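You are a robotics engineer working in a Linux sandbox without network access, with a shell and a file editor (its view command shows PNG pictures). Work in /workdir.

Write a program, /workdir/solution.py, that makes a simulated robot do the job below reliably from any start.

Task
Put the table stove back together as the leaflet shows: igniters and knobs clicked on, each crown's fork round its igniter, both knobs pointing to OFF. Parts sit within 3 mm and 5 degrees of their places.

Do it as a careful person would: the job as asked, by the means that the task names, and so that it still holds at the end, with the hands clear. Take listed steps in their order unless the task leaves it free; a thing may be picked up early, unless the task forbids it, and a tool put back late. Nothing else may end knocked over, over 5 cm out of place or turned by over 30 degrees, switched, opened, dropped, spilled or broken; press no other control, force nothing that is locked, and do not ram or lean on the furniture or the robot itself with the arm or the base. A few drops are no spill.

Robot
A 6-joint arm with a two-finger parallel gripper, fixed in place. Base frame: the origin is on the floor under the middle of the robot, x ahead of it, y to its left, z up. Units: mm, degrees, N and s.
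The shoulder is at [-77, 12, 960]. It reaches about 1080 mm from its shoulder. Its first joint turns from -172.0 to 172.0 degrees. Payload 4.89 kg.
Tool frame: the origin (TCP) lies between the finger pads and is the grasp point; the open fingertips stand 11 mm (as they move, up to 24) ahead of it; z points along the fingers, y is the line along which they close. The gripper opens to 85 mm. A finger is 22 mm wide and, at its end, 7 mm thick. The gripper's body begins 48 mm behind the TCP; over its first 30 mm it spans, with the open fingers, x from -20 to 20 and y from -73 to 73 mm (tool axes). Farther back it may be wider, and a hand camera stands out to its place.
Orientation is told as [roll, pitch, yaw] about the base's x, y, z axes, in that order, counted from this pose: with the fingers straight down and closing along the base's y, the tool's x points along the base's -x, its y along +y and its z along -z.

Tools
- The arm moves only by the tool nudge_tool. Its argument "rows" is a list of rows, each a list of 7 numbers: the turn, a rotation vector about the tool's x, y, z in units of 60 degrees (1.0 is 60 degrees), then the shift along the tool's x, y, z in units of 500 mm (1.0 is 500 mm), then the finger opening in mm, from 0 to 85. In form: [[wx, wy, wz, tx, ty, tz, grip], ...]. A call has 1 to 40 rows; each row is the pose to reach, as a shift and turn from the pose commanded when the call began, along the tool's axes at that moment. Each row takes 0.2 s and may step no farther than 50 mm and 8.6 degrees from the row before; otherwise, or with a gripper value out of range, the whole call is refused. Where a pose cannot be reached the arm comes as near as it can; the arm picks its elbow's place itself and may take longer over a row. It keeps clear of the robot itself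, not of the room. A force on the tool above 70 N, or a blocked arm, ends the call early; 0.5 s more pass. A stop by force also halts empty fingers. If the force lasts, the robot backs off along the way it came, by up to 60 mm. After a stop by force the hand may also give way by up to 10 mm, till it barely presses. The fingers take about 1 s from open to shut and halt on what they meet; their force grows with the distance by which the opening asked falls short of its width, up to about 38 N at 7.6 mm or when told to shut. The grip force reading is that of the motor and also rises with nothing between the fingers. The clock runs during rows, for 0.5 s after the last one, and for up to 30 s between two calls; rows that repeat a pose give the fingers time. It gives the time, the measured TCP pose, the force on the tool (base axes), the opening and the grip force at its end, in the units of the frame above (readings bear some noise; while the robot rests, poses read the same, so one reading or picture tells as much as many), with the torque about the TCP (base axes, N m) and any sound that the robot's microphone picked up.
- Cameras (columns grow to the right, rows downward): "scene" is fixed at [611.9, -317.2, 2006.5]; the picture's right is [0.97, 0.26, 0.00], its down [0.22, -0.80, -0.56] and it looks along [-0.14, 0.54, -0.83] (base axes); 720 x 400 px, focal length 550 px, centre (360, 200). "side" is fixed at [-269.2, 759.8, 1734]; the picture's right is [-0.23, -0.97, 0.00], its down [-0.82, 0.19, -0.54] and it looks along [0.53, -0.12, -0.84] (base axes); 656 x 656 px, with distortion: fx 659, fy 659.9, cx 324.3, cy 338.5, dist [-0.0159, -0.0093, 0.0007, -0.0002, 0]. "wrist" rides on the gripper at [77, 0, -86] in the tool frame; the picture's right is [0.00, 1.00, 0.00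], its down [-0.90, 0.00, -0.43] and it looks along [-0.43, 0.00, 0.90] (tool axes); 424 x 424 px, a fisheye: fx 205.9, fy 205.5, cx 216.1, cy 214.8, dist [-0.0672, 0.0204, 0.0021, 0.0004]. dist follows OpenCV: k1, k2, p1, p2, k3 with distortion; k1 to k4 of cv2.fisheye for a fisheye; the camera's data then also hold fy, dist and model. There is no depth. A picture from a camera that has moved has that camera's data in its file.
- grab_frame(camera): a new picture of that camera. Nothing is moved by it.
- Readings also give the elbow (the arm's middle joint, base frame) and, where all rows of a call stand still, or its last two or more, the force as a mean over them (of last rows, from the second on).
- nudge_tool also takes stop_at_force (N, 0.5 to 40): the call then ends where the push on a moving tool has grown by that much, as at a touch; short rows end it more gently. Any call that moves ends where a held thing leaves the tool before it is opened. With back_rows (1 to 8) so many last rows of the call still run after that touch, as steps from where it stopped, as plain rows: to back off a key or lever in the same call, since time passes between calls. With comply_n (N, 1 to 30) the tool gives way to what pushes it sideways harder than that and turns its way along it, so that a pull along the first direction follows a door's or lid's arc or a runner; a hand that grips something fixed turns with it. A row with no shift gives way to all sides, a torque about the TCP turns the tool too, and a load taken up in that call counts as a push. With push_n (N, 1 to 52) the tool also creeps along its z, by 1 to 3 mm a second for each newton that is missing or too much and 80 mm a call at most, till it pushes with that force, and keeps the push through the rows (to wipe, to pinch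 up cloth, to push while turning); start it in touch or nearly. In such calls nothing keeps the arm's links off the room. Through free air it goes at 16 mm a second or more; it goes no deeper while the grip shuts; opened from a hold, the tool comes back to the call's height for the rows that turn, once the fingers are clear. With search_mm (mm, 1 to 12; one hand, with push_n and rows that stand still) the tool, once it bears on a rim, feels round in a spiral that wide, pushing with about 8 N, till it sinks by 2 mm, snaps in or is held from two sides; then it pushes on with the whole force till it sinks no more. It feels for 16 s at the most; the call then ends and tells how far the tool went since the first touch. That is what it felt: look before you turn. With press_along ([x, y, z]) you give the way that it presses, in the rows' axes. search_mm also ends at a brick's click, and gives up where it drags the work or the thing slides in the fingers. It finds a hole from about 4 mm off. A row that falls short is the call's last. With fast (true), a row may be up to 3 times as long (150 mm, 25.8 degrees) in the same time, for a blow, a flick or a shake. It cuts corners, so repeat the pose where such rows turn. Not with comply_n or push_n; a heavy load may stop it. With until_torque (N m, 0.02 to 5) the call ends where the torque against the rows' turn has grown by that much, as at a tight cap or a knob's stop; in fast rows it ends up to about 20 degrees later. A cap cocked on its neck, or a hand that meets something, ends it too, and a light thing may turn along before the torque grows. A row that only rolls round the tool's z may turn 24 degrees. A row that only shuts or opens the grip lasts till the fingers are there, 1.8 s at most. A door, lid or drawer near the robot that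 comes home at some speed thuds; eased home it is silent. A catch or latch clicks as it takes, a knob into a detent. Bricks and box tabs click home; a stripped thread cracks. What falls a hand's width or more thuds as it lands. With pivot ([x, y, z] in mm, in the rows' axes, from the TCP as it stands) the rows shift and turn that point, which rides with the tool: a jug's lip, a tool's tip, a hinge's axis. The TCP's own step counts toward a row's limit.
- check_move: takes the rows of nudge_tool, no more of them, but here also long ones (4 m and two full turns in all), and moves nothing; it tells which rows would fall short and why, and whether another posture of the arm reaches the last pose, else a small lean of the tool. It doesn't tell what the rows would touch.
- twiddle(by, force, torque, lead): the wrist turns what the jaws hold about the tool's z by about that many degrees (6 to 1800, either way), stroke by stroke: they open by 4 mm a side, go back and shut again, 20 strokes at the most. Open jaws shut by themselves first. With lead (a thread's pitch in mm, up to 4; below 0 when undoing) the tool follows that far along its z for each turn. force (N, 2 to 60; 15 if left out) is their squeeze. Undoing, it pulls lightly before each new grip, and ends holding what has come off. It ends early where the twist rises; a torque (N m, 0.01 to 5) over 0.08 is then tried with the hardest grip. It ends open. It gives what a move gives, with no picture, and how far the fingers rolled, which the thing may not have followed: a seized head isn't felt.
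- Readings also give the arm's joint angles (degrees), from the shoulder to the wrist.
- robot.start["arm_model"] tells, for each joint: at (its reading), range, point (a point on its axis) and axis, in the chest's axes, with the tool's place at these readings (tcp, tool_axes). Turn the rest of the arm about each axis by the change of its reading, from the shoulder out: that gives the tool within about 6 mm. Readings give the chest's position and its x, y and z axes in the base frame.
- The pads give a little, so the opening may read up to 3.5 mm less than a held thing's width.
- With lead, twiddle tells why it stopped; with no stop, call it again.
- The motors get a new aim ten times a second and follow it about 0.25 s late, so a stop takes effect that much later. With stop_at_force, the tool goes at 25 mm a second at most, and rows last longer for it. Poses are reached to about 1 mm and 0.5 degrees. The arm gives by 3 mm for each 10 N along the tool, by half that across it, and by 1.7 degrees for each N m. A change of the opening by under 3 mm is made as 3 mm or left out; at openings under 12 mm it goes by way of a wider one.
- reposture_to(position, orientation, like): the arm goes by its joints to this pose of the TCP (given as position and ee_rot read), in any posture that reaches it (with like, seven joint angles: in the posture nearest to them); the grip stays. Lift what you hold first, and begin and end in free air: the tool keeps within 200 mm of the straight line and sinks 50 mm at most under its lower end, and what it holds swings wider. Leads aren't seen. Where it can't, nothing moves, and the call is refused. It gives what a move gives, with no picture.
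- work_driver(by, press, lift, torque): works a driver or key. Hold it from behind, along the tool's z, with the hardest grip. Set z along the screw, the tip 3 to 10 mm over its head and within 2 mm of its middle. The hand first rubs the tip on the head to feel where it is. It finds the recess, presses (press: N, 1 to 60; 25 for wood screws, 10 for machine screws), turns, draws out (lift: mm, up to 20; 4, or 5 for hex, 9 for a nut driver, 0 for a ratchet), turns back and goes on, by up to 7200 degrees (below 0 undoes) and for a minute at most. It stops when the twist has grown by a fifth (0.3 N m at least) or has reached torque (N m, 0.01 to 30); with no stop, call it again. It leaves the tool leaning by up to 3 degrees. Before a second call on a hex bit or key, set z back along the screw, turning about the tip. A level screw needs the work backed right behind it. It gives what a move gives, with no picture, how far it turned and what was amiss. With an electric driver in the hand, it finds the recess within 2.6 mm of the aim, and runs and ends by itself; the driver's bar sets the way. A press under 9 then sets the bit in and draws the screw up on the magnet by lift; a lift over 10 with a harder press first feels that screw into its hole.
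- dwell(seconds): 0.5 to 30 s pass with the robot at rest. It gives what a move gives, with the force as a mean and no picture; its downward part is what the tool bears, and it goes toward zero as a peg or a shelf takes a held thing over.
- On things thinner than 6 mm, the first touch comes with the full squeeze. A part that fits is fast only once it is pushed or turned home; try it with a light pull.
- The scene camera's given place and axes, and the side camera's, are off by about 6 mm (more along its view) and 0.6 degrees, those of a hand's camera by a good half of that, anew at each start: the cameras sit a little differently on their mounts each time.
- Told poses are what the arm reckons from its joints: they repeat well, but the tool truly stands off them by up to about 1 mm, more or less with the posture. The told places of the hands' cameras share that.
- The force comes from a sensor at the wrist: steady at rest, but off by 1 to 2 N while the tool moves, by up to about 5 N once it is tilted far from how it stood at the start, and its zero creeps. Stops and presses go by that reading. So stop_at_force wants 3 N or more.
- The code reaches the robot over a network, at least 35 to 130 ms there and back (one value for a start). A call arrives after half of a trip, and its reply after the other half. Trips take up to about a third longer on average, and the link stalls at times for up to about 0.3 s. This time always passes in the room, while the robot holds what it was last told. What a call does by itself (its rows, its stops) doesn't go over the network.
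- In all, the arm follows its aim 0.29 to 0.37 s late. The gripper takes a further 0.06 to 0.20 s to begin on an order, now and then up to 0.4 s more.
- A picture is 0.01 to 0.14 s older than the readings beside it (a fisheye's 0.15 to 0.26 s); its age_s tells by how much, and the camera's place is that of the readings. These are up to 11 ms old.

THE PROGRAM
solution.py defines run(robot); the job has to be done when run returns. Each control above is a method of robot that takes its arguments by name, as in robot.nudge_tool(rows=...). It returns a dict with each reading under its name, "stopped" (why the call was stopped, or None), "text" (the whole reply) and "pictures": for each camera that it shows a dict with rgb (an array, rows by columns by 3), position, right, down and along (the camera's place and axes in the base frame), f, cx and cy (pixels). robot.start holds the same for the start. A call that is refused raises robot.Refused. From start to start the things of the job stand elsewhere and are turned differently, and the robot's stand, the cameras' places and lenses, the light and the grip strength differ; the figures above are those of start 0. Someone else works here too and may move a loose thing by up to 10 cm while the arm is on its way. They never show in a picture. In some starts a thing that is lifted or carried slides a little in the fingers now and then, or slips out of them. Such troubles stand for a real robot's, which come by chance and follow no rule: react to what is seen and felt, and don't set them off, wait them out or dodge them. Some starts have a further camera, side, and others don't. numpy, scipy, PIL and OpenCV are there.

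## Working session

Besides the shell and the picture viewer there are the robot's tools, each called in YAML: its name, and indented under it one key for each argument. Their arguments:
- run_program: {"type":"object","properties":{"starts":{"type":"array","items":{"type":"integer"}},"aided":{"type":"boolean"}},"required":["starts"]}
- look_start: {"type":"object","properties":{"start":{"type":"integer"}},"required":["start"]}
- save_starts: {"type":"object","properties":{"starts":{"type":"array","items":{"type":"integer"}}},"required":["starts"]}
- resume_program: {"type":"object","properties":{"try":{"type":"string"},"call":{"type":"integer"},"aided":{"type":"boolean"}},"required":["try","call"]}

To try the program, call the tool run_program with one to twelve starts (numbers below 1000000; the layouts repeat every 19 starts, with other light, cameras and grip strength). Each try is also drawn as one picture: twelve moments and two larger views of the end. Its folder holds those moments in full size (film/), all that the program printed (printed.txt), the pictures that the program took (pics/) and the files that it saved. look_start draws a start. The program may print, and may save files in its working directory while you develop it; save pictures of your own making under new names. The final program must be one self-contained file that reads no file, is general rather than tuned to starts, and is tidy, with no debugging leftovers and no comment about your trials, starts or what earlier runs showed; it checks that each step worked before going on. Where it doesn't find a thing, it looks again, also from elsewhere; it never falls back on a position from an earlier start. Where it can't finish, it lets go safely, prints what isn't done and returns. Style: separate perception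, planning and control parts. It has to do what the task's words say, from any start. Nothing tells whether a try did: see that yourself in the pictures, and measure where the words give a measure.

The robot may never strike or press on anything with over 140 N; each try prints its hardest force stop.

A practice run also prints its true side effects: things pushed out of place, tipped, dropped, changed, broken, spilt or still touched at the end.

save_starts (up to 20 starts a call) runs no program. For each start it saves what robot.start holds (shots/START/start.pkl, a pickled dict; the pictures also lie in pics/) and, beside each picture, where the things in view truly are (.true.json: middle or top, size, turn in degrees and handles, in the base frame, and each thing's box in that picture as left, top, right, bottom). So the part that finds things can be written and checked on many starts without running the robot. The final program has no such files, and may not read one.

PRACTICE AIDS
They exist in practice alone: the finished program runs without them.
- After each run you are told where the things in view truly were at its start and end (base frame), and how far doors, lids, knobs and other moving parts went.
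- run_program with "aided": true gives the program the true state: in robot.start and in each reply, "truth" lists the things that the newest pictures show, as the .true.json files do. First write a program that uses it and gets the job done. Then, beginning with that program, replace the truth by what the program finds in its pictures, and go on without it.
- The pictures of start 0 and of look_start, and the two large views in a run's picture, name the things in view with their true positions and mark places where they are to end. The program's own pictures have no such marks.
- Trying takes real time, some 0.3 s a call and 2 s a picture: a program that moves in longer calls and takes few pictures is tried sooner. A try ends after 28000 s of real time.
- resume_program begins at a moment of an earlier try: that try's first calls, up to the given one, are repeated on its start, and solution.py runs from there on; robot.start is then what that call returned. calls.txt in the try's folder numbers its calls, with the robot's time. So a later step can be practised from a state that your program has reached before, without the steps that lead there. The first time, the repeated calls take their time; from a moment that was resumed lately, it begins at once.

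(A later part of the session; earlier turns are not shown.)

```bash
cd /workdir && cat src/00_head.py src/10_geometry.py src/20_models.py
```

```text
"""Reassembles a two-burner table stove as its leaflet shows."""

import re
from collections import namedtuple
from contextlib import suppress
from functools import lru_cache
from itertools import combinations, product

import cv2
import numpy as np
from scipy.spatial.transform import Rotation

# ======================================================================================
# Geometry
# ======================================================================================

UP = np.array([0.0, 0.0, 1.0])


def unit(v):
    v = np.asarray(v, float)
    return v / (np.linalg.norm(v, axis=-1, keepdims=True) + 1e-12)


def wrap(angle, period=360.0):
    return (angle + period / 2) % period - period / 2


def heading(v):
    return float(np.degrees(np.arctan2(v[1], v[0])))


def angle_between(a, b):
    return float(np.degrees(np.arccos(np.clip(unit(a) @ unit(b), -1, 1))))


def shift(x=0.0, y=0.0, z=0.0):
    pose = np.eye(4)
    pose[:3, 3] = x, y, z
    return pose


def turn(x=0.0, y=0.0, z=0.0):
    """The pose turned by a rotation vector in degrees."""
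    pose = np.eye(4)
    pose[:3, :3] = cv2.Rodrigues(np.radians([x, y, z]).astype(float))[0]
    return pose


def twist(step):
    """A pose from three shifts and a rotation vector."""
    return shift(*step[:3]) @ turn(*step[3:])


def untwist(pose):
    return np.r_[pose[:3, 3], Rotation.from_matrix(pose[:3, :3]).as_rotvec(degrees=True)]


def inverse(pose):
    result = np.eye(4)
    result[:3, :3] = pose[:3, :3].T
    result[:3, 3] = -pose[:3, :3].T @ pose[:3, 3]
    return result


def apply(pose, points):
    return np.asarray(points, float) @ pose[:3, :3].T + pose[:3, 3]


def frame(origin, z, x):
    """The pose at origin with the given z axis, and its x axis as near to x as can be."""
    z = unit(z)
    y = unit(np.cross(z, x))
    pose = shift(*origin)
    pose[:3, :3] = np.column_stack([np.cross(y, z), y, z])
    return pose


def blend(a, b, share):
    return a @ twist(untwist(inverse(a) @ b) * share)


def gap(a, b):
    """Distance and angle between two poses."""
    step = untwist(inverse(a) @ b)
    return float(np.linalg.norm(step[:3])), float(np.linalg.norm(step[3:]))


def tilt_of(pose):
    return angle_between(pose[:3, 2], UP)


def is_lying(pose):
    return 45 < tilt_of(pose) < 135


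def slab_span(origins, directions, low, high):
    """Where rays enter and leave the space between low and high, axis by axis."""
    directions = np.where(np.abs(directions) < 1e-9, 1e-9, directions)
    a, b = (low - origins) / directions, (high - origins) / directions
    return np.minimum(a, b), np.maximum(a, b)


def circle_span(origins, directions, radius):
    """Where rays enter and leave an endless cylinder round the z axis."""
    a = np.sum(directions[:, :2] ** 2, 1) + 1e-12
    b = np.sum(origins[:, :2] * directions[:, :2], 1)
    square = b * b - a * (np.sum(origins[:, :2] ** 2, 1) - radius ** 2)
    root = np.sqrt(np.maximum(square, 0))
    return (np.where(square > 0, (-b - root) / a, np.inf),
            np.where(square > 0, (-b + root) / a, np.inf))


def circle(radius, z, spacing):
    """Points on a level circle and its direction at each."""
    angles = np.linspace(0, 2 * np.pi, max(12, int(2 * np.pi * radius / spacing)), endpoint=False)
    c, s = np.cos(angles), np.sin(angles)
    return np.column_stack([radius * c, radius * s, z + 0 * c]), np.column_stack([-s, c, 0 * c])


def segment(a, b, spacing):
    """Points on a line, clear of its ends, and its direction at each."""
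    a, b = np.asarray(a, float), np.asarray(b, float)
    count = max(1, int(np.linalg.norm(b - a) / spacing))
    shares = (np.arange(count) + 1.0) / (count + 1)
    return a + shares[:, None] * (b - a), np.tile(unit(b - a), (count, 1))


class Round:
    """An upright cylinder, with or without a bore."""

    def __init__(self, radius, low, high, bore=0.0, at=(0.0, 0.0), shade=None, spacing=None):
        self.radius, self.low, self.high, self.bore = radius, low, high, bore
        self.pose, self.shade, self.spacing = shift(*at), shade, spacing

    def edges(self, eye, spacing):
        lines = [circle(self.radius, self.high, spacing)]
        if self.bore:
            lines.append(circle(self.bore, self.high, spacing))
        if self.high > self.low:
            lines.append(circle(self.radius, self.low, spacing))
            if self.bore:
                lines.append(circle(self.bore, self.low, spacing))
            distance = np.hypot(*eye[:2])
            if distance > 1.5 * self.radius:
                for side in (-1, 1):
                    angle = np.arctan2(eye[1], eye[0]) + side * np.arccos(self.radius / distance)
                    x, y = self.radius * np.cos(angle), self.radius * np.sin(angle)
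                    lines.append(segment([x, y, self.low], [x, y, self.high], spacing))
        return lines

    def core(self):
        radius = (self.radius + self.bore) / 2
        heights = [self.high] if self.bore else np.linspace(self.low, self.high, 5)[1:4]
        return np.vstack([circle(radius, z, radius)[0] for z in heights])

    def blocks(self, origins, directions):
        start, end = slab_span(origins[:, 2], directions[:, 2], self.low, self.high)
        enter, leave = circle_span(origins, directions, self.radius)
        start, end = np.maximum(np.maximum(start, enter), 0), np.minimum(end, leave)
        if not self.bore:
            return end >= start
        enter, leave = circle_span(origins, directions, self.bore)
        return (np.minimum(end, enter) >= start) | (end >= np.maximum(start, leave))

    def distance(self, points):
        radial = np.hypot(points[:, 0], points[:, 1])
        sideways = radial - self.radius
        if self.bore:
            sideways = np.maximum(sideways, self.bore - radial)
        excess = np.column_stack([sideways, np.maximum(self.low - points[:, 2], points[:, 2] - self.high)])
        return np.linalg.norm(np.maximum(excess, 0), axis=1) + np.minimum(excess.max(1), 0)


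class Lip(Round):
    """A wall round a bore, of which only some circles (radius, height) show as edges."""

    def __init__(self, radius, low, high, bore, circles):
        super().__init__(radius, low, high, bore)
        self.circles = circles

    def edges(self, eye, spacing):
        return [circle(radius, z, spacing) for radius, z in self.circles]


class Block:
    """A box between two corners."""

    def __init__(self, low, high, pose=np.eye(4), shade=None, spacing=None):
        self.low, self.high = np.minimum(low, high).astype(float), np.maximum(low, high).astype(float)
        self.pose, self.shade, self.spacing = pose, shade, spacing

    def edges(self, eye, spacing):
        return self.lines(spacing)

    @lru_cache(maxsize=None)
    def lines(self, spacing):
        corners = list(product(*zip(self.low, self.high)))
        return [segment(a, b, spacing) for a, b in combinations(sorted(set(corners)), 2)
                if sum(p != q for p, q in zip(a, b)) == 1]

    def core(self):
        shares = np.linspace(0.15, 0.85, 5)[:, None]
        longest = np.arange(3) == np.argmax(self.high - self.low)
        return self.low + (self.high - self.low) * np.where(longest, shares, 0.5)

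    def blocks(self, origins, directions):
        start, end = slab_span(origins, directions, self.low, self.high)
        return end.min(1) >= np.maximum(start.max(1), 0)

    def distance(self, points):
        excess = np.maximum(self.low - points, points - self.high)
        return np.linalg.norm(np.maximum(excess, 0), axis=1) + np.minimum(excess.max(1), 0)


def blocked(solids, origins, directions):
    """Which rays meet one of the solids."""
    result = np.zeros(len(origins), bool)
    for solid in solids:
        back = inverse(solid.pose)
        result |= solid.blocks(apply(back, origins), directions @ back[:3, :3].T)
    return result


def distance_to(solids, points):
    return np.min([solid.distance(apply(inverse(solid.pose), points)) for solid in solids], 0)



# ======================================================================================
# Models (mm). A part's origin is the middle of its underside, its z points up when fitted.
# The stove's origin is the middle of its top, its x points to the small burner, its y to the back.
# ======================================================================================

BLACK, WHITE, BRASS, METAL = "black", "white", "brass", "metal"

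STOVE_HALF = np.array([202.0, 127.0])
STOVE_HEIGHT = 60.0
USUAL_STOVE_TOP = 800.0
MAT_HEIGHT = 8.0
BURNER_Y, PIN_Y, SPINDLE_Y = 35.0, -1.0, -88.0
Burner = namedtuple("Burner", "name x cup_radius crown_radius")
BURNERS = (Burner("large", -100.0, 26.0, 29.0), Burner("small", 100.0, 20.0, 23.0))


def stove_solids():
    solids = [Block([*-STOVE_HALF, -STOVE_HEIGHT], [*STOVE_HALF, 0], spacing=12)]
    for burner in BURNERS:
        x = burner.x
        solids += [Round(42.3, 0, 3, at=(x, BURNER_Y), spacing=8),
                   Round(burner.cup_radius, 5, 16.5, bore=12.4, at=(x, BURNER_Y), spacing=5),
                   Round(2, 5, 12.3, at=(x, PIN_Y), shade=BRASS),
                   Round(2.9, 0, 11, at=(x, SPINDLE_Y), shade=BRASS),
                   Round(2, 0, 0, at=(x, SPINDLE_Y + 25))]
        solids += [Round(4.7, 0, 6, at=(x + dx, BURNER_Y + dy), shade=BLACK)
                   for dx, dy in product((-63.2, 63.2), repeat=2)]
    return solids


def tip_length(opening):
    """How far the fingertips stand ahead of the TCP."""
    return np.sqrt(57.0 ** 2 - ((opening - 11) / 2) ** 2) - 32.5


@lru_cache(maxsize=None)
def hand_solids(opening):
    """The gripper and its camera in the tool frame."""
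    tip, half = tip_length(opening), opening / 2
    solids = [Block([-62, -45, -220], [45, 45, -66]),
              Block([45, -22, -130], [100, 22, -76]),
              Block([-20, -45 - half * 0.66, -80], [20, 45 + half * 0.66, -48])]
    for side in (-1, 1):
        solids += [Block([-11, side * half, tip - 38], [11, side * (half + 7), tip]),
                   Block([-8, side * half, tip - 38], [8, side * (half + 13), tip - 8]),
                   Block([-14, side * (half + 2), tip - 70], [14, side * (half + 30), tip - 30])]
    return solids


@lru_cache(maxsize=None)
def hand_points(opening):
    return np.vstack([line[0] for solid in hand_solids(opening) for line in solid.lines(5)]
                     + [list(product(*zip(solid.low, solid.high))) for solid in hand_solids(opening)])


def crown_solids(radius):
    fork = [Block([side * 6.5, 3 - radius, 3], [side * 10.4, -41, 7], shade=METAL) for side in (-1, 1)]
    return [Round(radius, 0, 20.7, bore=13, shade=METAL)] + fork


def cap_solids(radius):
    return [Round(radius, 8, 14.4, shade=BLACK), Round(11, 0, 8, shade=BLACK)]


def support_solids():
    bars = [([-75, -75, 0], [75, -69, 8]), ([-3, -75, 8], [3, -69, 52]), ([-3, -71, 49], [3, -36, 57.5])]
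    return [Block(low, high, turn(z=angle), shade=BLACK, spacing=5)
            for angle in (0, 90, 180, 270) for low, high in bars]


# A way to lie on a level surface: the pose above it, the height of the edges by which the thing
# is first spotted from above, and the turns at which those edges are tried.
Rest = namedtuple("Rest", "pose face turns")


def standing(face, turns=(0,)):
    return Rest(np.eye(4), face, turns)


def lying(radius, length):
    return Rest(shift(-length / 2, 0, radius) @ turn(y=90), radius, range(0, 180, 15))


class Model:
    """A rigid thing; symmetry is the turn about z after which it is the same, 0 if it is round.

    The unseen solids take up room, but aren't sought in pictures.
    """

    def __init__(self, name, solids, shade, rests, symmetry=0, unseen=(), spills=()):
        self.spills = list(spills)
        self.name, self.solids, self.shade, self.rests, self.symmetry = name, solids, shade, rests, symmetry
        clouds = [apply(solid.pose, np.vstack([line[0] for line in solid.edges(UP, 6)])) for solid in (*solids, *unseen)]
        self.hull = np.vstack(clouds)
        self.starts = np.cumsum([0] + [len(cloud) for cloud in clouds[:-1]])
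        self.height = np.vstack(clouds[:len(solids)])[:, 2].max()
        self.radius = np.hypot(self.hull[:, 0], self.hull[:, 1]).max()

    def middle(self, pose):
        return apply(pose, [0, 0, self.height / 2])


STOVE = Model("stove", stove_solids(), None, [standing(3, range(0, 360, 3))], symmetry=360)
LEAFLET = Model("leaflet", [Block([0, -210, 0], [0, 210, 297], turn(y=30), spacing=10)], None, [], symmetry=360,
                unseen=[Block([0, -210, z], [0, 210, z], turn(y=30)) for z in range(30, 297, 30)])
IGNITER = Model("igniter", [Round(5.5, 0, 25, shade=WHITE)], WHITE, [standing(25), lying(5.5, 25)],
                unseen=[Round(1, 25, 29.5)])
RING = Model("drip ring", [Lip(65, 2.6, 10.6, 62, [(65.4, 11), (61.3, 2.2)]),
                           Lip(46, 0.3, 7.4, 43.6, [(43.4, 7.7), (43.5, 0)])], METAL, [standing(10)],
             unseen=[Round(65.6, 0, 0, bore=55)])
TUBE = Model("mixer tube", [Round(12, 0, 26, bore=7, shade=BRASS)], BRASS, [standing(26), lying(12, 26)])
CROWNS = [Model(f"{burner.name} crown", crown_solids(burner.crown_radius), METAL, [standing(20.7)], symmetry=360)
          for burner in BURNERS]
CAPS = [Model(f"{burner.name} cap", cap_solids(burner.crown_radius), BLACK, [standing(12)]) for burner in BURNERS]
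SUPPORT = Model("pan support", support_solids(), BLACK, [standing(4, range(0, 90, 3))], symmetry=90)
KNOB = Model("knob", [Round(19, 0, 12, shade=BLACK), Block([-5.8, -17.3, 12], [5.8, 17.3, 27], shade=BLACK),
                      Block([-1.7, 2.8, 27], [1.7, 17, 27.3], shade=WHITE)], BLACK, [standing(8)], symmetry=360)
```

```bash
cd /workdir && cat src/30_vision.py src/35_search.py
```

```text
# ======================================================================================
# Perception: pictures, and fitting models to their edges
# ======================================================================================

NOMINAL_MOUNT = frame([77, 0, -86], [-0.431, 0, 0.902], [0, 1, 0])

Edges = namedtuple("Edges", "points tangents sides shades")
Fit = namedtuple("Fit", "pose support closure")


def sample(image, pixels):
    pixels = (pixels if pixels.ndim > 2 else pixels[None]).astype(np.float32)
    return cv2.remap(image, pixels[..., 0], pixels[..., 1], cv2.INTER_LINEAR)


def yellowness(colours):
    return (colours[..., 0] + colours[..., 1] - 2 * colours[..., 2]) / (colours.sum(-1) + 20)


class View:
    """A picture with its lens and its place; tool and opening are given for the hand's camera."""

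    def __init__(self, picture, tool=None, opening=None, mount=NOMINAL_MOUNT):
        self.focal = np.array([picture["f"], picture.get("fy", picture["f"])])
        self.centre = np.array([picture["cx"], picture["cy"]])
        self.fisheye = picture.get("model") == "fisheye"
        self.dist = np.asarray(picture.get("dist", np.zeros(5)), float)
        self.tool = tool
        self.pose = frame(picture["position"], picture["along"], picture["right"]) if tool is None else tool @ mount
        self.image = cv2.GaussianBlur(np.asarray(picture["rgb"], np.float32), (0, 0), 0.7)
        self.slopes = [cv2.Sobel(self.image, cv2.CV_32F, 1 - axis, axis, scale=1 / 8) for axis in (0, 1)]
        self.clear = self.clear_area(opening)
        self.steepness = np.sqrt((self.slopes[0] ** 2 + self.slopes[1] ** 2).mean(2))
        self.grain = max(float(np.median(self.steepness[self.clear > 0])), 0.4)

    @property
    def eye(self):
        return self.pose[:3, 3]

    def pixels(self, points, pose=None):
        local = apply(inverse(self.pose if pose is None else pose), points)
        radial = np.hypot(local[..., 0], local[..., 1]) + 1e-9
        angle, k = np.arctan2(radial, local[..., 2]), self.dist
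        if self.fisheye:
            radius = angle * np.polyval([*k[3::-1], 1], angle ** 2)
        else:
            radius = np.tan(np.minimum(angle, 1.1))
            radius = radius * np.polyval([k[4], k[1], k[0], 1], np.minimum(radius, 1) ** 2)
        return local[..., :2] * (radius / radial)[..., None] * self.focal + self.centre

    def clear_area(self, opening):
        """One where the picture shows the room, nought at its border and on the gripper."""
        rows, columns = np.indices(self.image.shape[:2])
        clear = np.zeros(rows.shape, np.float32)
        clear[4:-4, 4:-4] = 1
        if self.fisheye:
            clear[np.hypot(columns - self.centre[0], rows - self.centre[1]) > self.focal[0]] = 0
        if self.tool is not None:
            for solid in hand_solids(round(opening))[2:]:
                points = np.vstack([line[0] for line in solid.lines(3)])
                outline = cv2.convexHull(np.round(self.pixels(apply(self.tool, points))).astype(np.int32))
                cv2.fillConvexPoly(clear, outline, 0)
        return cv2.erode(clear, np.ones((5, 5)))

    def shows(self, points):
        return sample(self.clear, self.pixels(points))[0] > 0.99


def edges_from(eye, solids, spacing):
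    """The edge points of the solids that can be seen from the eye.

    sides tells on which side of an outline the thing lies (1 or -1); it is 0 on inner edges.
    """
    points, tangents, shades = [], [], []
    for solid in solids:
        for line in solid.edges(apply(inverse(solid.pose), eye), solid.spacing or spacing):
            points.append(apply(solid.pose, line[0]))
            tangents.append(line[1] @ solid.pose[:3, :3].T)
            shades += [solid.shade] * len(line[0])
    points, tangents, shades = np.vstack(points), np.vstack(tangents), np.array(shades)
    sight = unit(eye - points)
    across = np.cross(tangents, sight)
    step = 0.4 * unit(across)
    hidden = [blocked(solids, points + side * step + 1.5 * sight, sight) for side in (1, -1)]
    solid = [blocked(solids, points + side * step - 200 * sight, sight) for side in (1, -1)]
    sides = solid[0].astype(int) - solid[1]
    seen = ~(hidden[0] & hidden[1]) & (np.linalg.norm(across, axis=1) > 0.25)
    return Edges(points[seen], tangents[seen], sides[seen], shades[seen])


def visible_edges(model, pose, view, covers=()):
    """The model's edges worth seeking in a view; covers are (model, pose) of things in the way."""
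    eye = apply(inverse(pose), view.eye)
    edges = edges_from(eye, model.solids, max(1.5, np.linalg.norm(eye) / 100))
    world = apply(pose, edges.points)
    keep = view.shows(world)
    if model.shade == BLACK:
        keep &= (edges.sides != 0) | (edges.shades == WHITE)
    sight = unit(view.eye - world)
    for cover, cover_pose in covers:
        back = inverse(cover_pose)
        for side in (-2, 2):
            beside = world + side * unit(np.cross(edges.tangents @ pose[:3, :3].T, sight)) + 3 * sight
            keep &= ~blocked(cover.solids, apply(back, beside), sight @ back[:3, :3].T)
    return Edges(*(field[keep] for field in edges))


def seek_edges(edges, pose, view, reach):
    """For each edge point the best step in the picture within reach (px): place, normal, weight."""
    pixels = view.pixels(apply(pose, edges.points))
    along = unit(view.pixels(apply(pose, edges.points + 0.1 * edges.tangents)) - pixels)
    normals = along[:, ::-1] * [-1, 1]
    offsets = np.arange(-reach - 0.5, reach + 0.51, 0.5)
    places = pixels[:, None] + offsets[None, :, None] * normals[:, None]
    gx, gy = (sample(slope, places) for slope in view.slopes)
    across = gx * normals[:, None, :1] + gy * normals[:, None, 1:]
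    energy, total = (across ** 2).mean(2), (gx ** 2 + gy ** 2).mean(2)
    strength = np.sqrt(energy) / view.grain
    quality = strength * (energy / (total + 1e-9)) ** 2
    dark_side = np.where(edges.shades == BLACK, edges.sides, 0)[:, None]
    quality = quality * (dark_side * across.sum(2) <= 0)
    inner = strength[:, 1:-1]
    merit = ((inner >= strength[:, :-2]) & (inner > strength[:, 2:])) * quality[:, 1:-1]
    merit = merit / (merit + 6) * np.exp(-0.5 * (offsets[1:-1] / reach) ** 2)
    rows, best = np.arange(len(pixels)), merit.argmax(1) + 1
    before, peak, after = (strength[rows, best + step] for step in (-1, 0, 1))
    offset = offsets[best] + 0.25 * np.clip((before - after) / (before - 2 * peak + after - 1e-9), -1, 1)
    weight = (merit.max(1) > 0) * quality[rows, best] ** 2 / (quality[rows, best] ** 2 + 9)
    return pixels + offset[:, None] * normals, normals, weight


def fit(model, guess, views, spread, reaches=(5, 3, 2, 1.5), covers=(), mount_spread=None, pivot=None):
    """Moves the model from the guess till its edges lie on those of the views.

    spread: how far the guess may be off along and about the axes of the pivot, or else of the model.
    With mount_spread the place of the camera on the hand is fitted too, and the views are moved.
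    The support tells for each view what share of the edges is found (nan if none is in view),
    the closure the same for the side of the thing on which the fewest are found.
    """
    spreads = np.r_[spread, mount_spread if mount_spread is not None else []]
    places = [view.pose for view in views]
    state = np.zeros(len(spreads))
    pivot = guess if pivot is None else pivot
    offside = inverse(pivot) @ guess

    def poses(values):
        return pivot @ twist(values[:6]) @ offside, twist(values[6:]) if len(values) > 6 else np.eye(4)

    def misses(values):
        pose, moved = poses(values)
        return np.concatenate([((views[i].pixels(apply(pose, seen[i].points), places[i] @ moved) - at) * normal).sum(1)
                               for i, (at, normal, _) in found.items()])

    for index, reach in enumerate(reaches):
        pose, moved = poses(state)
        if index % 2 == 0:
            seen = [visible_edges(model, pose, view, covers) for view in views]
        found = {i: seek_edges(edges, pose, views[i], reach) for i, edges in enumerate(seen) if len(edges.points) > 7}
        if not found:
            return Fit(pose, np.full(len(views), np.nan), 0.0)
        miss = misses(state)
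        slopes = np.column_stack([misses(state + 0.01 * axis) - miss for axis in np.eye(len(state))]) / 0.01
        trust = np.concatenate([weight for _, _, weight in found.values()])
        step = np.zeros(len(state))
        for softness in np.array([1.2, 0.8, 0.6, 0.5, 0.5]) * reach:
            weights = trust / (1 + ((miss + slopes @ step) / softness) ** 2) ** 2
            normal = slopes.T @ (slopes * weights[:, None]) + np.diag(spreads ** -2.0)
            step = -np.linalg.solve(normal, slopes.T @ (weights * miss) + state / spreads ** 2)
        state = state + step
        for view, place in zip(views, places):
            view.pose = place @ poses(state)[1]
    agreement = trust / (1 + (misses(state) / 0.9) ** 4)
    support = np.full(len(views), np.nan)
    counts = np.cumsum([len(seen[i].points) for i in found])
    support[list(found)] = [share.mean() for share in np.split(agreement, counts[:-1])]
    pose, sides = poses(state)[0], []
    for i in found:
        across = np.cross(seen[i].tangents, unit(apply(inverse(pose), views[i].eye) - seen[i].points))
        outward = across * np.sign(np.sum(across * (seen[i].points - [0, 0, model.height / 2]), 1))[:, None]
        outward = outward @ pose[:3, :3].T
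        ahead = heading(pose[:3, 2] if is_lying(pose) else pose[:3, 0])
        sides += list(np.round((np.degrees(np.arctan2(outward[:, 1], outward[:, 0])) - ahead) / 90).astype(int) % 4)
    return Fit(pose, support, min(agreement[np.equal(sides, side)].mean() for side in set(sides)))

# ======================================================================================
# Perception: finding things
# ======================================================================================

Sighting = namedtuple("Sighting", "model pose score")
Hold = namedtuple("Hold", "model pose width")


@lru_cache(maxsize=None)
def outline_from_above(model, index):
    """Points and inward normals of the edges by which a resting thing is spotted."""
    rest = model.rests[index]
    edges = edges_from(apply(inverse(rest.pose), 3000 * UP), model.solids, 1.5)
    points, tangents = apply(rest.pose, edges.points), edges.tangents @ rest.pose[:3, :3].T
    keep = (np.abs(points[:, 2] - rest.face) < 7) & (np.abs(tangents[:, 2]) < 0.9)
    if model.shade in (BLACK, WHITE, BRASS):
        keep &= edges.sides != 0
    normals = unit(np.cross(tangents, UP)) * np.where(edges.sides < 0, -1, 1)[:, None]
    return points[keep], normals[keep]


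class Overhead:
    """A view laid out flat at one height, to spot outlines in."""

    def __init__(self, view, centre, radius, level, cell):
        self.eye, self.level, self.cell = view.eye, level, cell
        self.corner = np.asarray(centre[:2]) - radius
        x, y = np.meshgrid(*(corner + np.arange(0, 2 * radius, cell) for corner in self.corner))
        pixels = view.pixels(np.dstack([x, y, level + 0 * x]))
        image, clear = sample(view.image, pixels), sample(view.clear, pixels) > 0.99
        clear = cv2.erode(clear.astype(np.float32), np.ones((3, 3)))
        colours, yellow = self.slope(np.log(image + 15)), self.slope(yellowness(image))
        grey = colours.mean(2)
        fields = {BLACK: -grey / np.hypot(abs(grey), 0.06), WHITE: grey / np.hypot(abs(grey), 0.015),
                  BRASS: yellow / np.hypot(abs(yellow), 0.04),
                  None: (colours ** 2).mean(2) / ((abs(colours) ** 2).mean(2) + 0.02 ** 2)}
        self.fields = {shade: cv2.GaussianBlur(self.planes(field * clear), (0, 0), 0.6) for shade, field in fields.items()}

    @staticmethod
    def slope(image):
        return cv2.Sobel(image, cv2.CV_32F, 1, 0, scale=1 / 8) + 1j * cv2.Sobel(image, cv2.CV_32F, 0, 1, scale=1 / 8)

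    @staticmethod
    def planes(field):
        return np.dstack([field.real, field.imag]).astype(np.float32)

    def matches(self, model, index, count):
        """The poses at which a rest of the model suits the edges best."""
        rest, signed = model.rests[index], model.shade in (BLACK, WHITE, BRASS)
        field = self.fields[model.shade if signed else None]
        points, normals = outline_from_above(model, index)
        scale = 1 / (1 - rest.face / (self.eye[2] - self.level))
        half = int(np.hypot(*points[:, :2].T).max() * scale / self.cell) + 2
        field = cv2.copyMakeBorder(field, half, half, half, half, cv2.BORDER_CONSTANT)
        scores = []
        for angle in rest.turns:
            spin = np.exp(1j * np.radians(angle))
            places = (points[:, 0] + 1j * points[:, 1]) * spin * scale / self.cell + half * (1 + 1j)
            template = np.zeros((2 * half + 1,) * 2, complex)
            np.add.at(template, (np.round(places.imag).astype(int), np.round(places.real).astype(int)),
                      ((normals[:, 0] + 1j * normals[:, 1]) * spin) ** (1 if signed else 2) / len(points))
            scores.append(cv2.matchTemplate(field, self.planes(template), cv2.TM_CCORR))
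        best, turns = np.max(scores, 0), np.argmax(scores, 0)
        found = []
        for _ in range(count):
            _, score, _, (column, row) = cv2.minMaxLoc(best)
            if score < 0.2:
                break
            cv2.circle(best, (column, row), max(4, half // 2), 0, -1)
            place = self.eye[:2] + (self.corner + self.cell * np.array([column, row]) - self.eye[:2]) / scale
            found.append((score, shift(*place, self.level) @ turn(z=rest.turns[turns[row, column]]) @ rest.pose))
        return found


def ramp(value, nought, one):
    return float(np.clip((value - nought) / (one - nought), 0, 1))


def shade_merit(model, pose, view):
    """From 0 to 1: how well the colours on a thing and round it suit its model."""
    if model.shade == METAL:
        return 1.0

    def read(image, points):
        points = apply(pose, points)
        return sample(image, view.pixels(points))[0][view.shows(points)]

    def colours_on(shade):
        cores = [apply(solid.pose, solid.core()) for solid in model.solids if solid.shade == shade]
        return read(view.image, np.vstack(cores))

    def outline(margin):
        return (edges.points + outward * (np.linalg.norm(eye) / 70 + margin))[edges.sides != 0]

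    eye = apply(inverse(pose), view.eye)
    edges = edges_from(eye, model.solids, 4)
    outward = -edges.sides[:, None] * unit(np.cross(edges.tangents, eye - edges.points))
    own, around = colours_on(model.shade), read(view.image, outline(0))
    if not len(own) or not len(around):
        return 0.0
    brightness, yellow = np.median(own.sum(1)) + 1, np.median(yellowness(own))
    contrast = brightness / (np.median(around.sum(1)) + 1)
    if model.shade == BRASS:
        return ramp(yellow, 0.05, 0.17)
    if model.shade == WHITE:
        clutter = np.median(read(view.steepness, np.vstack([outline(margin) for margin in range(0, 16, 3)])))
        return ramp(contrast, 0.5, 1.05) * ramp(yellow, 0.25, 0.12) * ramp(clutter / view.grain, 6, 2)
    mark = colours_on(WHITE) if model is KNOB else []
    return ramp(contrast, 0.9, 0.6) * (ramp(np.median(mark.sum(1)) / brightness, -1, 2.2) if len(mark) else 1)


def sight(model, guess, views, spread, reaches, covers=(), pivot=None):
    """Fits the model and scores the fit from 0 to 1."""
    result = fit(model, guess, views, spread, reaches, covers, pivot=pivot)
    if np.isnan(result.support).all():
        return Sighting(model, guess, 0.0)
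    shown = np.array([view.shows(apply(result.pose, model.hull)).mean() for view in views])
    support = np.nansum(result.support * shown) / max(shown.sum(), 0.7)
    shade = max(shade_merit(model, result.pose, view) for view in views)
    return Sighting(model, result.pose, (0.6 * support + 0.4 * result.closure) * shade * ramp(shown.max(), 0.3, 0.7))


def ranked(sightings):
    return sorted(sightings, key=lambda sighting: -sighting.score)


def middle_of(sighting):
    return sighting.model.middle(sighting.pose)


def apart(a, b):
    """The level distance between the middles of two sightings."""
    return float(np.linalg.norm((middle_of(a) - middle_of(b))[:2]))


def is_same(a, b):
    return a.model is b.model and apart(a, b) < 15


def distinct(sightings, distance):
    """The sightings from the best down, without those that repeat a better one."""
    kept = []
    for sighting in ranked(sightings):
        if not any(apart(sighting, other) < distance and is_lying(sighting.pose) == is_lying(other.pose)
                   for other in kept):
            kept.append(sighting)
    return kept


def proposals(model, overheads, count):
    return distinct((Sighting(model, pose, score) for overhead in overheads for index in range(len(model.rests))
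                     for score, pose in overhead.matches(model, index, count)), 4 * overheads[0].cell)


def settled(model, pose, floor):
    """The pose tipped about the part's middle to the nearest way to rest, and set on the floor."""
    tilt = min((tilt_of(rest.pose) for rest in model.rests + model.spills), key=lambda tilt: abs(tilt - tilt_of(pose)))
    middle = shift(*model.middle(pose))
    pose = middle @ turn(*(tilt - tilt_of(pose)) * unit(np.cross(UP, pose[:3, 2]))) @ inverse(middle) @ pose
    return shift(z=floor - apply(pose, model.hull)[:, 2].min()) @ pose


class Inspection:
    """Finds the pose of a resting part in close views; floors are the heights it may rest on."""

    def __init__(self, model, views, floors, covers=()):
        self.model, self.views, self.floors, self.covers = model, views, np.asarray(floors), covers

    def flat(self, pose, floor, reaches):
        guess = settled(self.model, pose, floor)
        return sight(self.model, guess, self.views, [3, 3, 0.4, 0.1, 0.1, 8], reaches, self.covers,
                     shift(*self.model.middle(guess)))

    def free(self, pose, reaches):
        """Any pose; it scores less than a flat one, and less still if it could hardly rest so."""
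        model, pose, score = sight(self.model, pose, self.views, [4, 4, 4, 8, 8, 8], reaches, self.covers)
        if np.abs(apply(pose, model.hull)[:, 2].min() - self.floors).min() > 4:
            score *= 0.85
        if model.height > 2 * model.radius and 15 < tilt_of(pose) < 50:
            score *= 0.7
        return Sighting(model, pose, score - 0.06)

    def on_best_floor(self, pose, reaches):
        gaps = np.abs(self.floors - apply(pose, self.model.hull)[:, 2].min())
        return ranked(self.flat(pose, floor, reaches) for floor in self.floors[gaps < gaps.min() + 9])[0]

    def turns(self, pose, step):
        return [pose @ turn(z=angle) for angle in range(0, 360 if self.model.symmetry == 360 else 1, step)]

    def tilts(self, pose):
        middle = shift(z=self.model.height / 2)
        return [pose] + [pose @ middle @ turn(z=angle) @ turn(x=18) @ turn(z=-angle) @ inverse(middle)
                         for angle in range(0, 360, 60) if self.model.radius < 50]

    def polished(self, pose):
        """The best sighting close by; a round thing's x axis is made to point a set way."""
        best = ranked([self.on_best_floor(pose, (3, 2, 1.5, 1.5)), self.free(pose, (4, 3, 2, 1.5))])[0]
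        if self.model.symmetry:
            return best
        return best._replace(pose=frame(best.pose[:3, 3], best.pose[:3, 2], -UP if is_lying(best.pose) else [1, 0, 0]))

    def best(self, guesses):
        """The best sighting that can be reached from any of the guessed poses."""
        rough = distinct((self.on_best_floor(pose, (8, 6, 4, 3, 2)) for pose in guesses), 4)[:4]
        flat = distinct((self.on_best_floor(pose, (3, 2)) for sighting in rough
                         for pose in self.turns(sighting.pose, 15)), 4)
        tilted = ranked(self.free(guess, (6, 4, 3)) for sighting in flat
                        for pose in self.turns(sighting.pose, 24 if sighting is flat[0] else 120)
                        for guess in self.tilts(pose))
        return ranked(self.polished(sighting.pose) for sighting in flat[:2] + tilted[:4])[0]

    def is_mistaken(self, sighting, models):
        """Whether a weak sighting is better explained by a look-alike among the models."""
        alike = {model for model in models if model is not self.model and model.shade == self.model.shade
                 and 0.5 < model.radius / self.model.radius < 2}
        return sighting.score < 0.6 and any(
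            Inspection(model, self.views, self.floors, self.covers).best([shift(*sighting.pose[:3, 3])]).score
            > sighting.score + 0.05 for model in alike)


def outside_stove(sighting, stove):
    return (np.abs(apply(inverse(stove), middle_of(sighting))[:2]) > STOVE_HALF).any()


def overlaps(sighting, others):
    """Whether a sighting lies where one of the others is."""
    return any(apart(sighting, other) < 0.8 * max(sighting.model.radius, other.model.radius, 12) + 5
               and (sighting.model.radius > 20 or other.model.radius < 50
                    or distance_to(other.model.solids, apply(inverse(other.pose), [middle_of(sighting)]))[0] < 14)
               for other in others)


def spot_parts(wanted, views, stove, level, known, covers):
    """Likely places of the wanted models in views from high above, with spare guesses.

    Things that are easily told come first, and the others aren't sought where these or the known lie.
    """
    overheads = [Overhead(view, view.eye, 1.05 * (view.eye[2] - level), level, 2.0) for view in views]
    on_stove = level > stove[2, 3] - 10
    taken, found = list(known), []
    for model in sorted(set(wanted), key=lambda model: -model.radius):
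        sightings = []
        for guess in proposals(model, overheads, 10 if model is IGNITER else 3):
            if outside_stove(guess, stove) == on_stove or overlaps(guess, taken) or len(sightings) > 40:
                continue
            near = sorted((view for view in views if view.shows([middle_of(guess)])[0]),
                          key=lambda view: np.linalg.norm(view.eye - middle_of(guess)))[:3]
            shade = max((shade_merit(model, guess.pose, view) for view in near), default=0)
            if shade > 0.3:
                sighting = sight(model, guess.pose, near, [4, 4, 4, 7, 7, 7], (4, 3, 2, 1.5), covers)
                sightings.append(sighting._replace(score=(2 * sighting.score + shade * guess.score) / 3))
        own = []
        for sighting in ranked(sightings):
            if sighting.score > 0.25 and not overlaps(sighting, own):
                own.append(sighting)
        taken += [sighting for sighting in own[:wanted.count(model)] if sighting.score > 0.4]
        found += own[:wanted.count(model) + 3]
    return found


def spot_leaflet(views, row, stove):
    """The pose of the leaflet, which is sought beyond the stove, or None."""
    for yaw, x, y in product((0, 14, -14, 28, -28), (270, 230, 310), (-60, 0, -120, 60, 120)):
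        result = fit(LEAFLET, row @ shift(x, y, -STOVE_HEIGHT) @ turn(z=yaw), views, [30, 40, 1, 0.1, 0.1, 6],
                     (12, 8, 5, 3, 2), [(STOVE, stove)])
        if np.nansum(result.support) > 0.62 * max(np.isfinite(result.support).sum(), 2):
            return result.pose
    return None


def stove_guesses(views):
    """Poses of the stove that pictures from afar suggest, the likeliest first."""
    overheads = [Overhead(view, [400, 200], 800, USUAL_STOVE_TOP, 4.0) for view in views]
    return [guess.pose for guess in distinct(proposals(STOVE, overheads, 2), 100)]


def spot_stove(view, covers=()):
    """The stove's pose in a view from above it, or None."""
    for level in USUAL_STOVE_TOP + np.array([0, -25, 25]):
        guesses = proposals(STOVE, [Overhead(view, view.eye, 400, level, 3.0)], 2)
        fits = [fit(STOVE, guess.pose @ turn(z=angle), [view], [20, 20, 10, 1, 1, 5], (8, 5, 3, 2), covers)
                for guess in guesses for angle in (0, 180)]
        good = [result for result in fits if result.support[0] > 0.45]
        if good:
            return max(good, key=lambda result: result.support[0]).pose
    return None


def calibrate(stove, views):
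    """The stove's exact pose and the camera's place on the hand, or None if the views disagree."""
    result = fit(STOVE, stove, views, [10, 10, 10, 0.3, 0.3, 3], (10, 8, 6, 4, 3, 2, 1.5, 1.5),
                 mount_spread=[4, 4, 6, 0.6, 0.6, 0.6])
    if not (result.support > 0.4).all():
        return None
    level = shift(*result.pose[:3, 3]) @ turn(z=heading(result.pose[:3, 0]))
    return level, inverse(views[0].tool) @ views[0].pose


def spot_held(hold, view):
    """The held part's pose in the hand, where it may have slid or swung between the pads."""
    pads, model = view.tool @ shift(z=tip_length(hold.width) - 5), hold.model
    in_pads = inverse(pads) @ view.tool @ hold.pose
    swivels = (0, 3.5, -3.5, 7, -7) if model is RING else (0,)

    def best_of(slides):
        fits = [fit(model, pads @ twist(slide) @ in_pads, [view], [1.5, 0.7, 1, 1, 2, 1.5], (5, 4, 3, 2, 1.5), pivot=pads)
                for slide in slides]
        return max(((np.nan_to_num(result.support[0]), result.pose) for result in fits), key=lambda pair: pair[0])

    support, pose = best_of([0, 0, 0, 0, 0, swivel] for swivel in swivels)
    wider = best_of([x, 0, z, 0, swing, swivel] for swivel in swivels[:3] for swing in (0, -8, 8, -16, 16)
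                    for x, z in ((0, 0), (0, 4), (-4, 0), (4, 0)))
    if wider[0] > support + 0.15:
        support, pose = wider
    distance, angle = gap(pads, pose @ inverse(in_pads))
    moved = model.radius > 50 or distance > 2 or angle > 3
    return inverse(view.tool) @ pose if support > 0.25 and moved else hold.pose


def socket_darkness(pose, view):
    """How much darker than its body the middle of the igniter's end is that faces the camera."""
    end = IGNITER.height * (apply(inverse(pose), view.eye)[2] > 0)
    middle = np.array([[x, y, end] for x, y in product(np.arange(-3, 3.1, 0.5), repeat=2) if np.hypot(x, y) <= 3])
    brightness = [sample(view.image, view.pixels(apply(pose, points)))[0].sum(1)
                  for points in (middle, IGNITER.solids[0].core())]
    return 1 - np.percentile(brightness[0], 20) / np.median(brightness[1])


def end_for_end(model, pose):
    return pose @ shift(z=model.height) @ turn(x=180)
```

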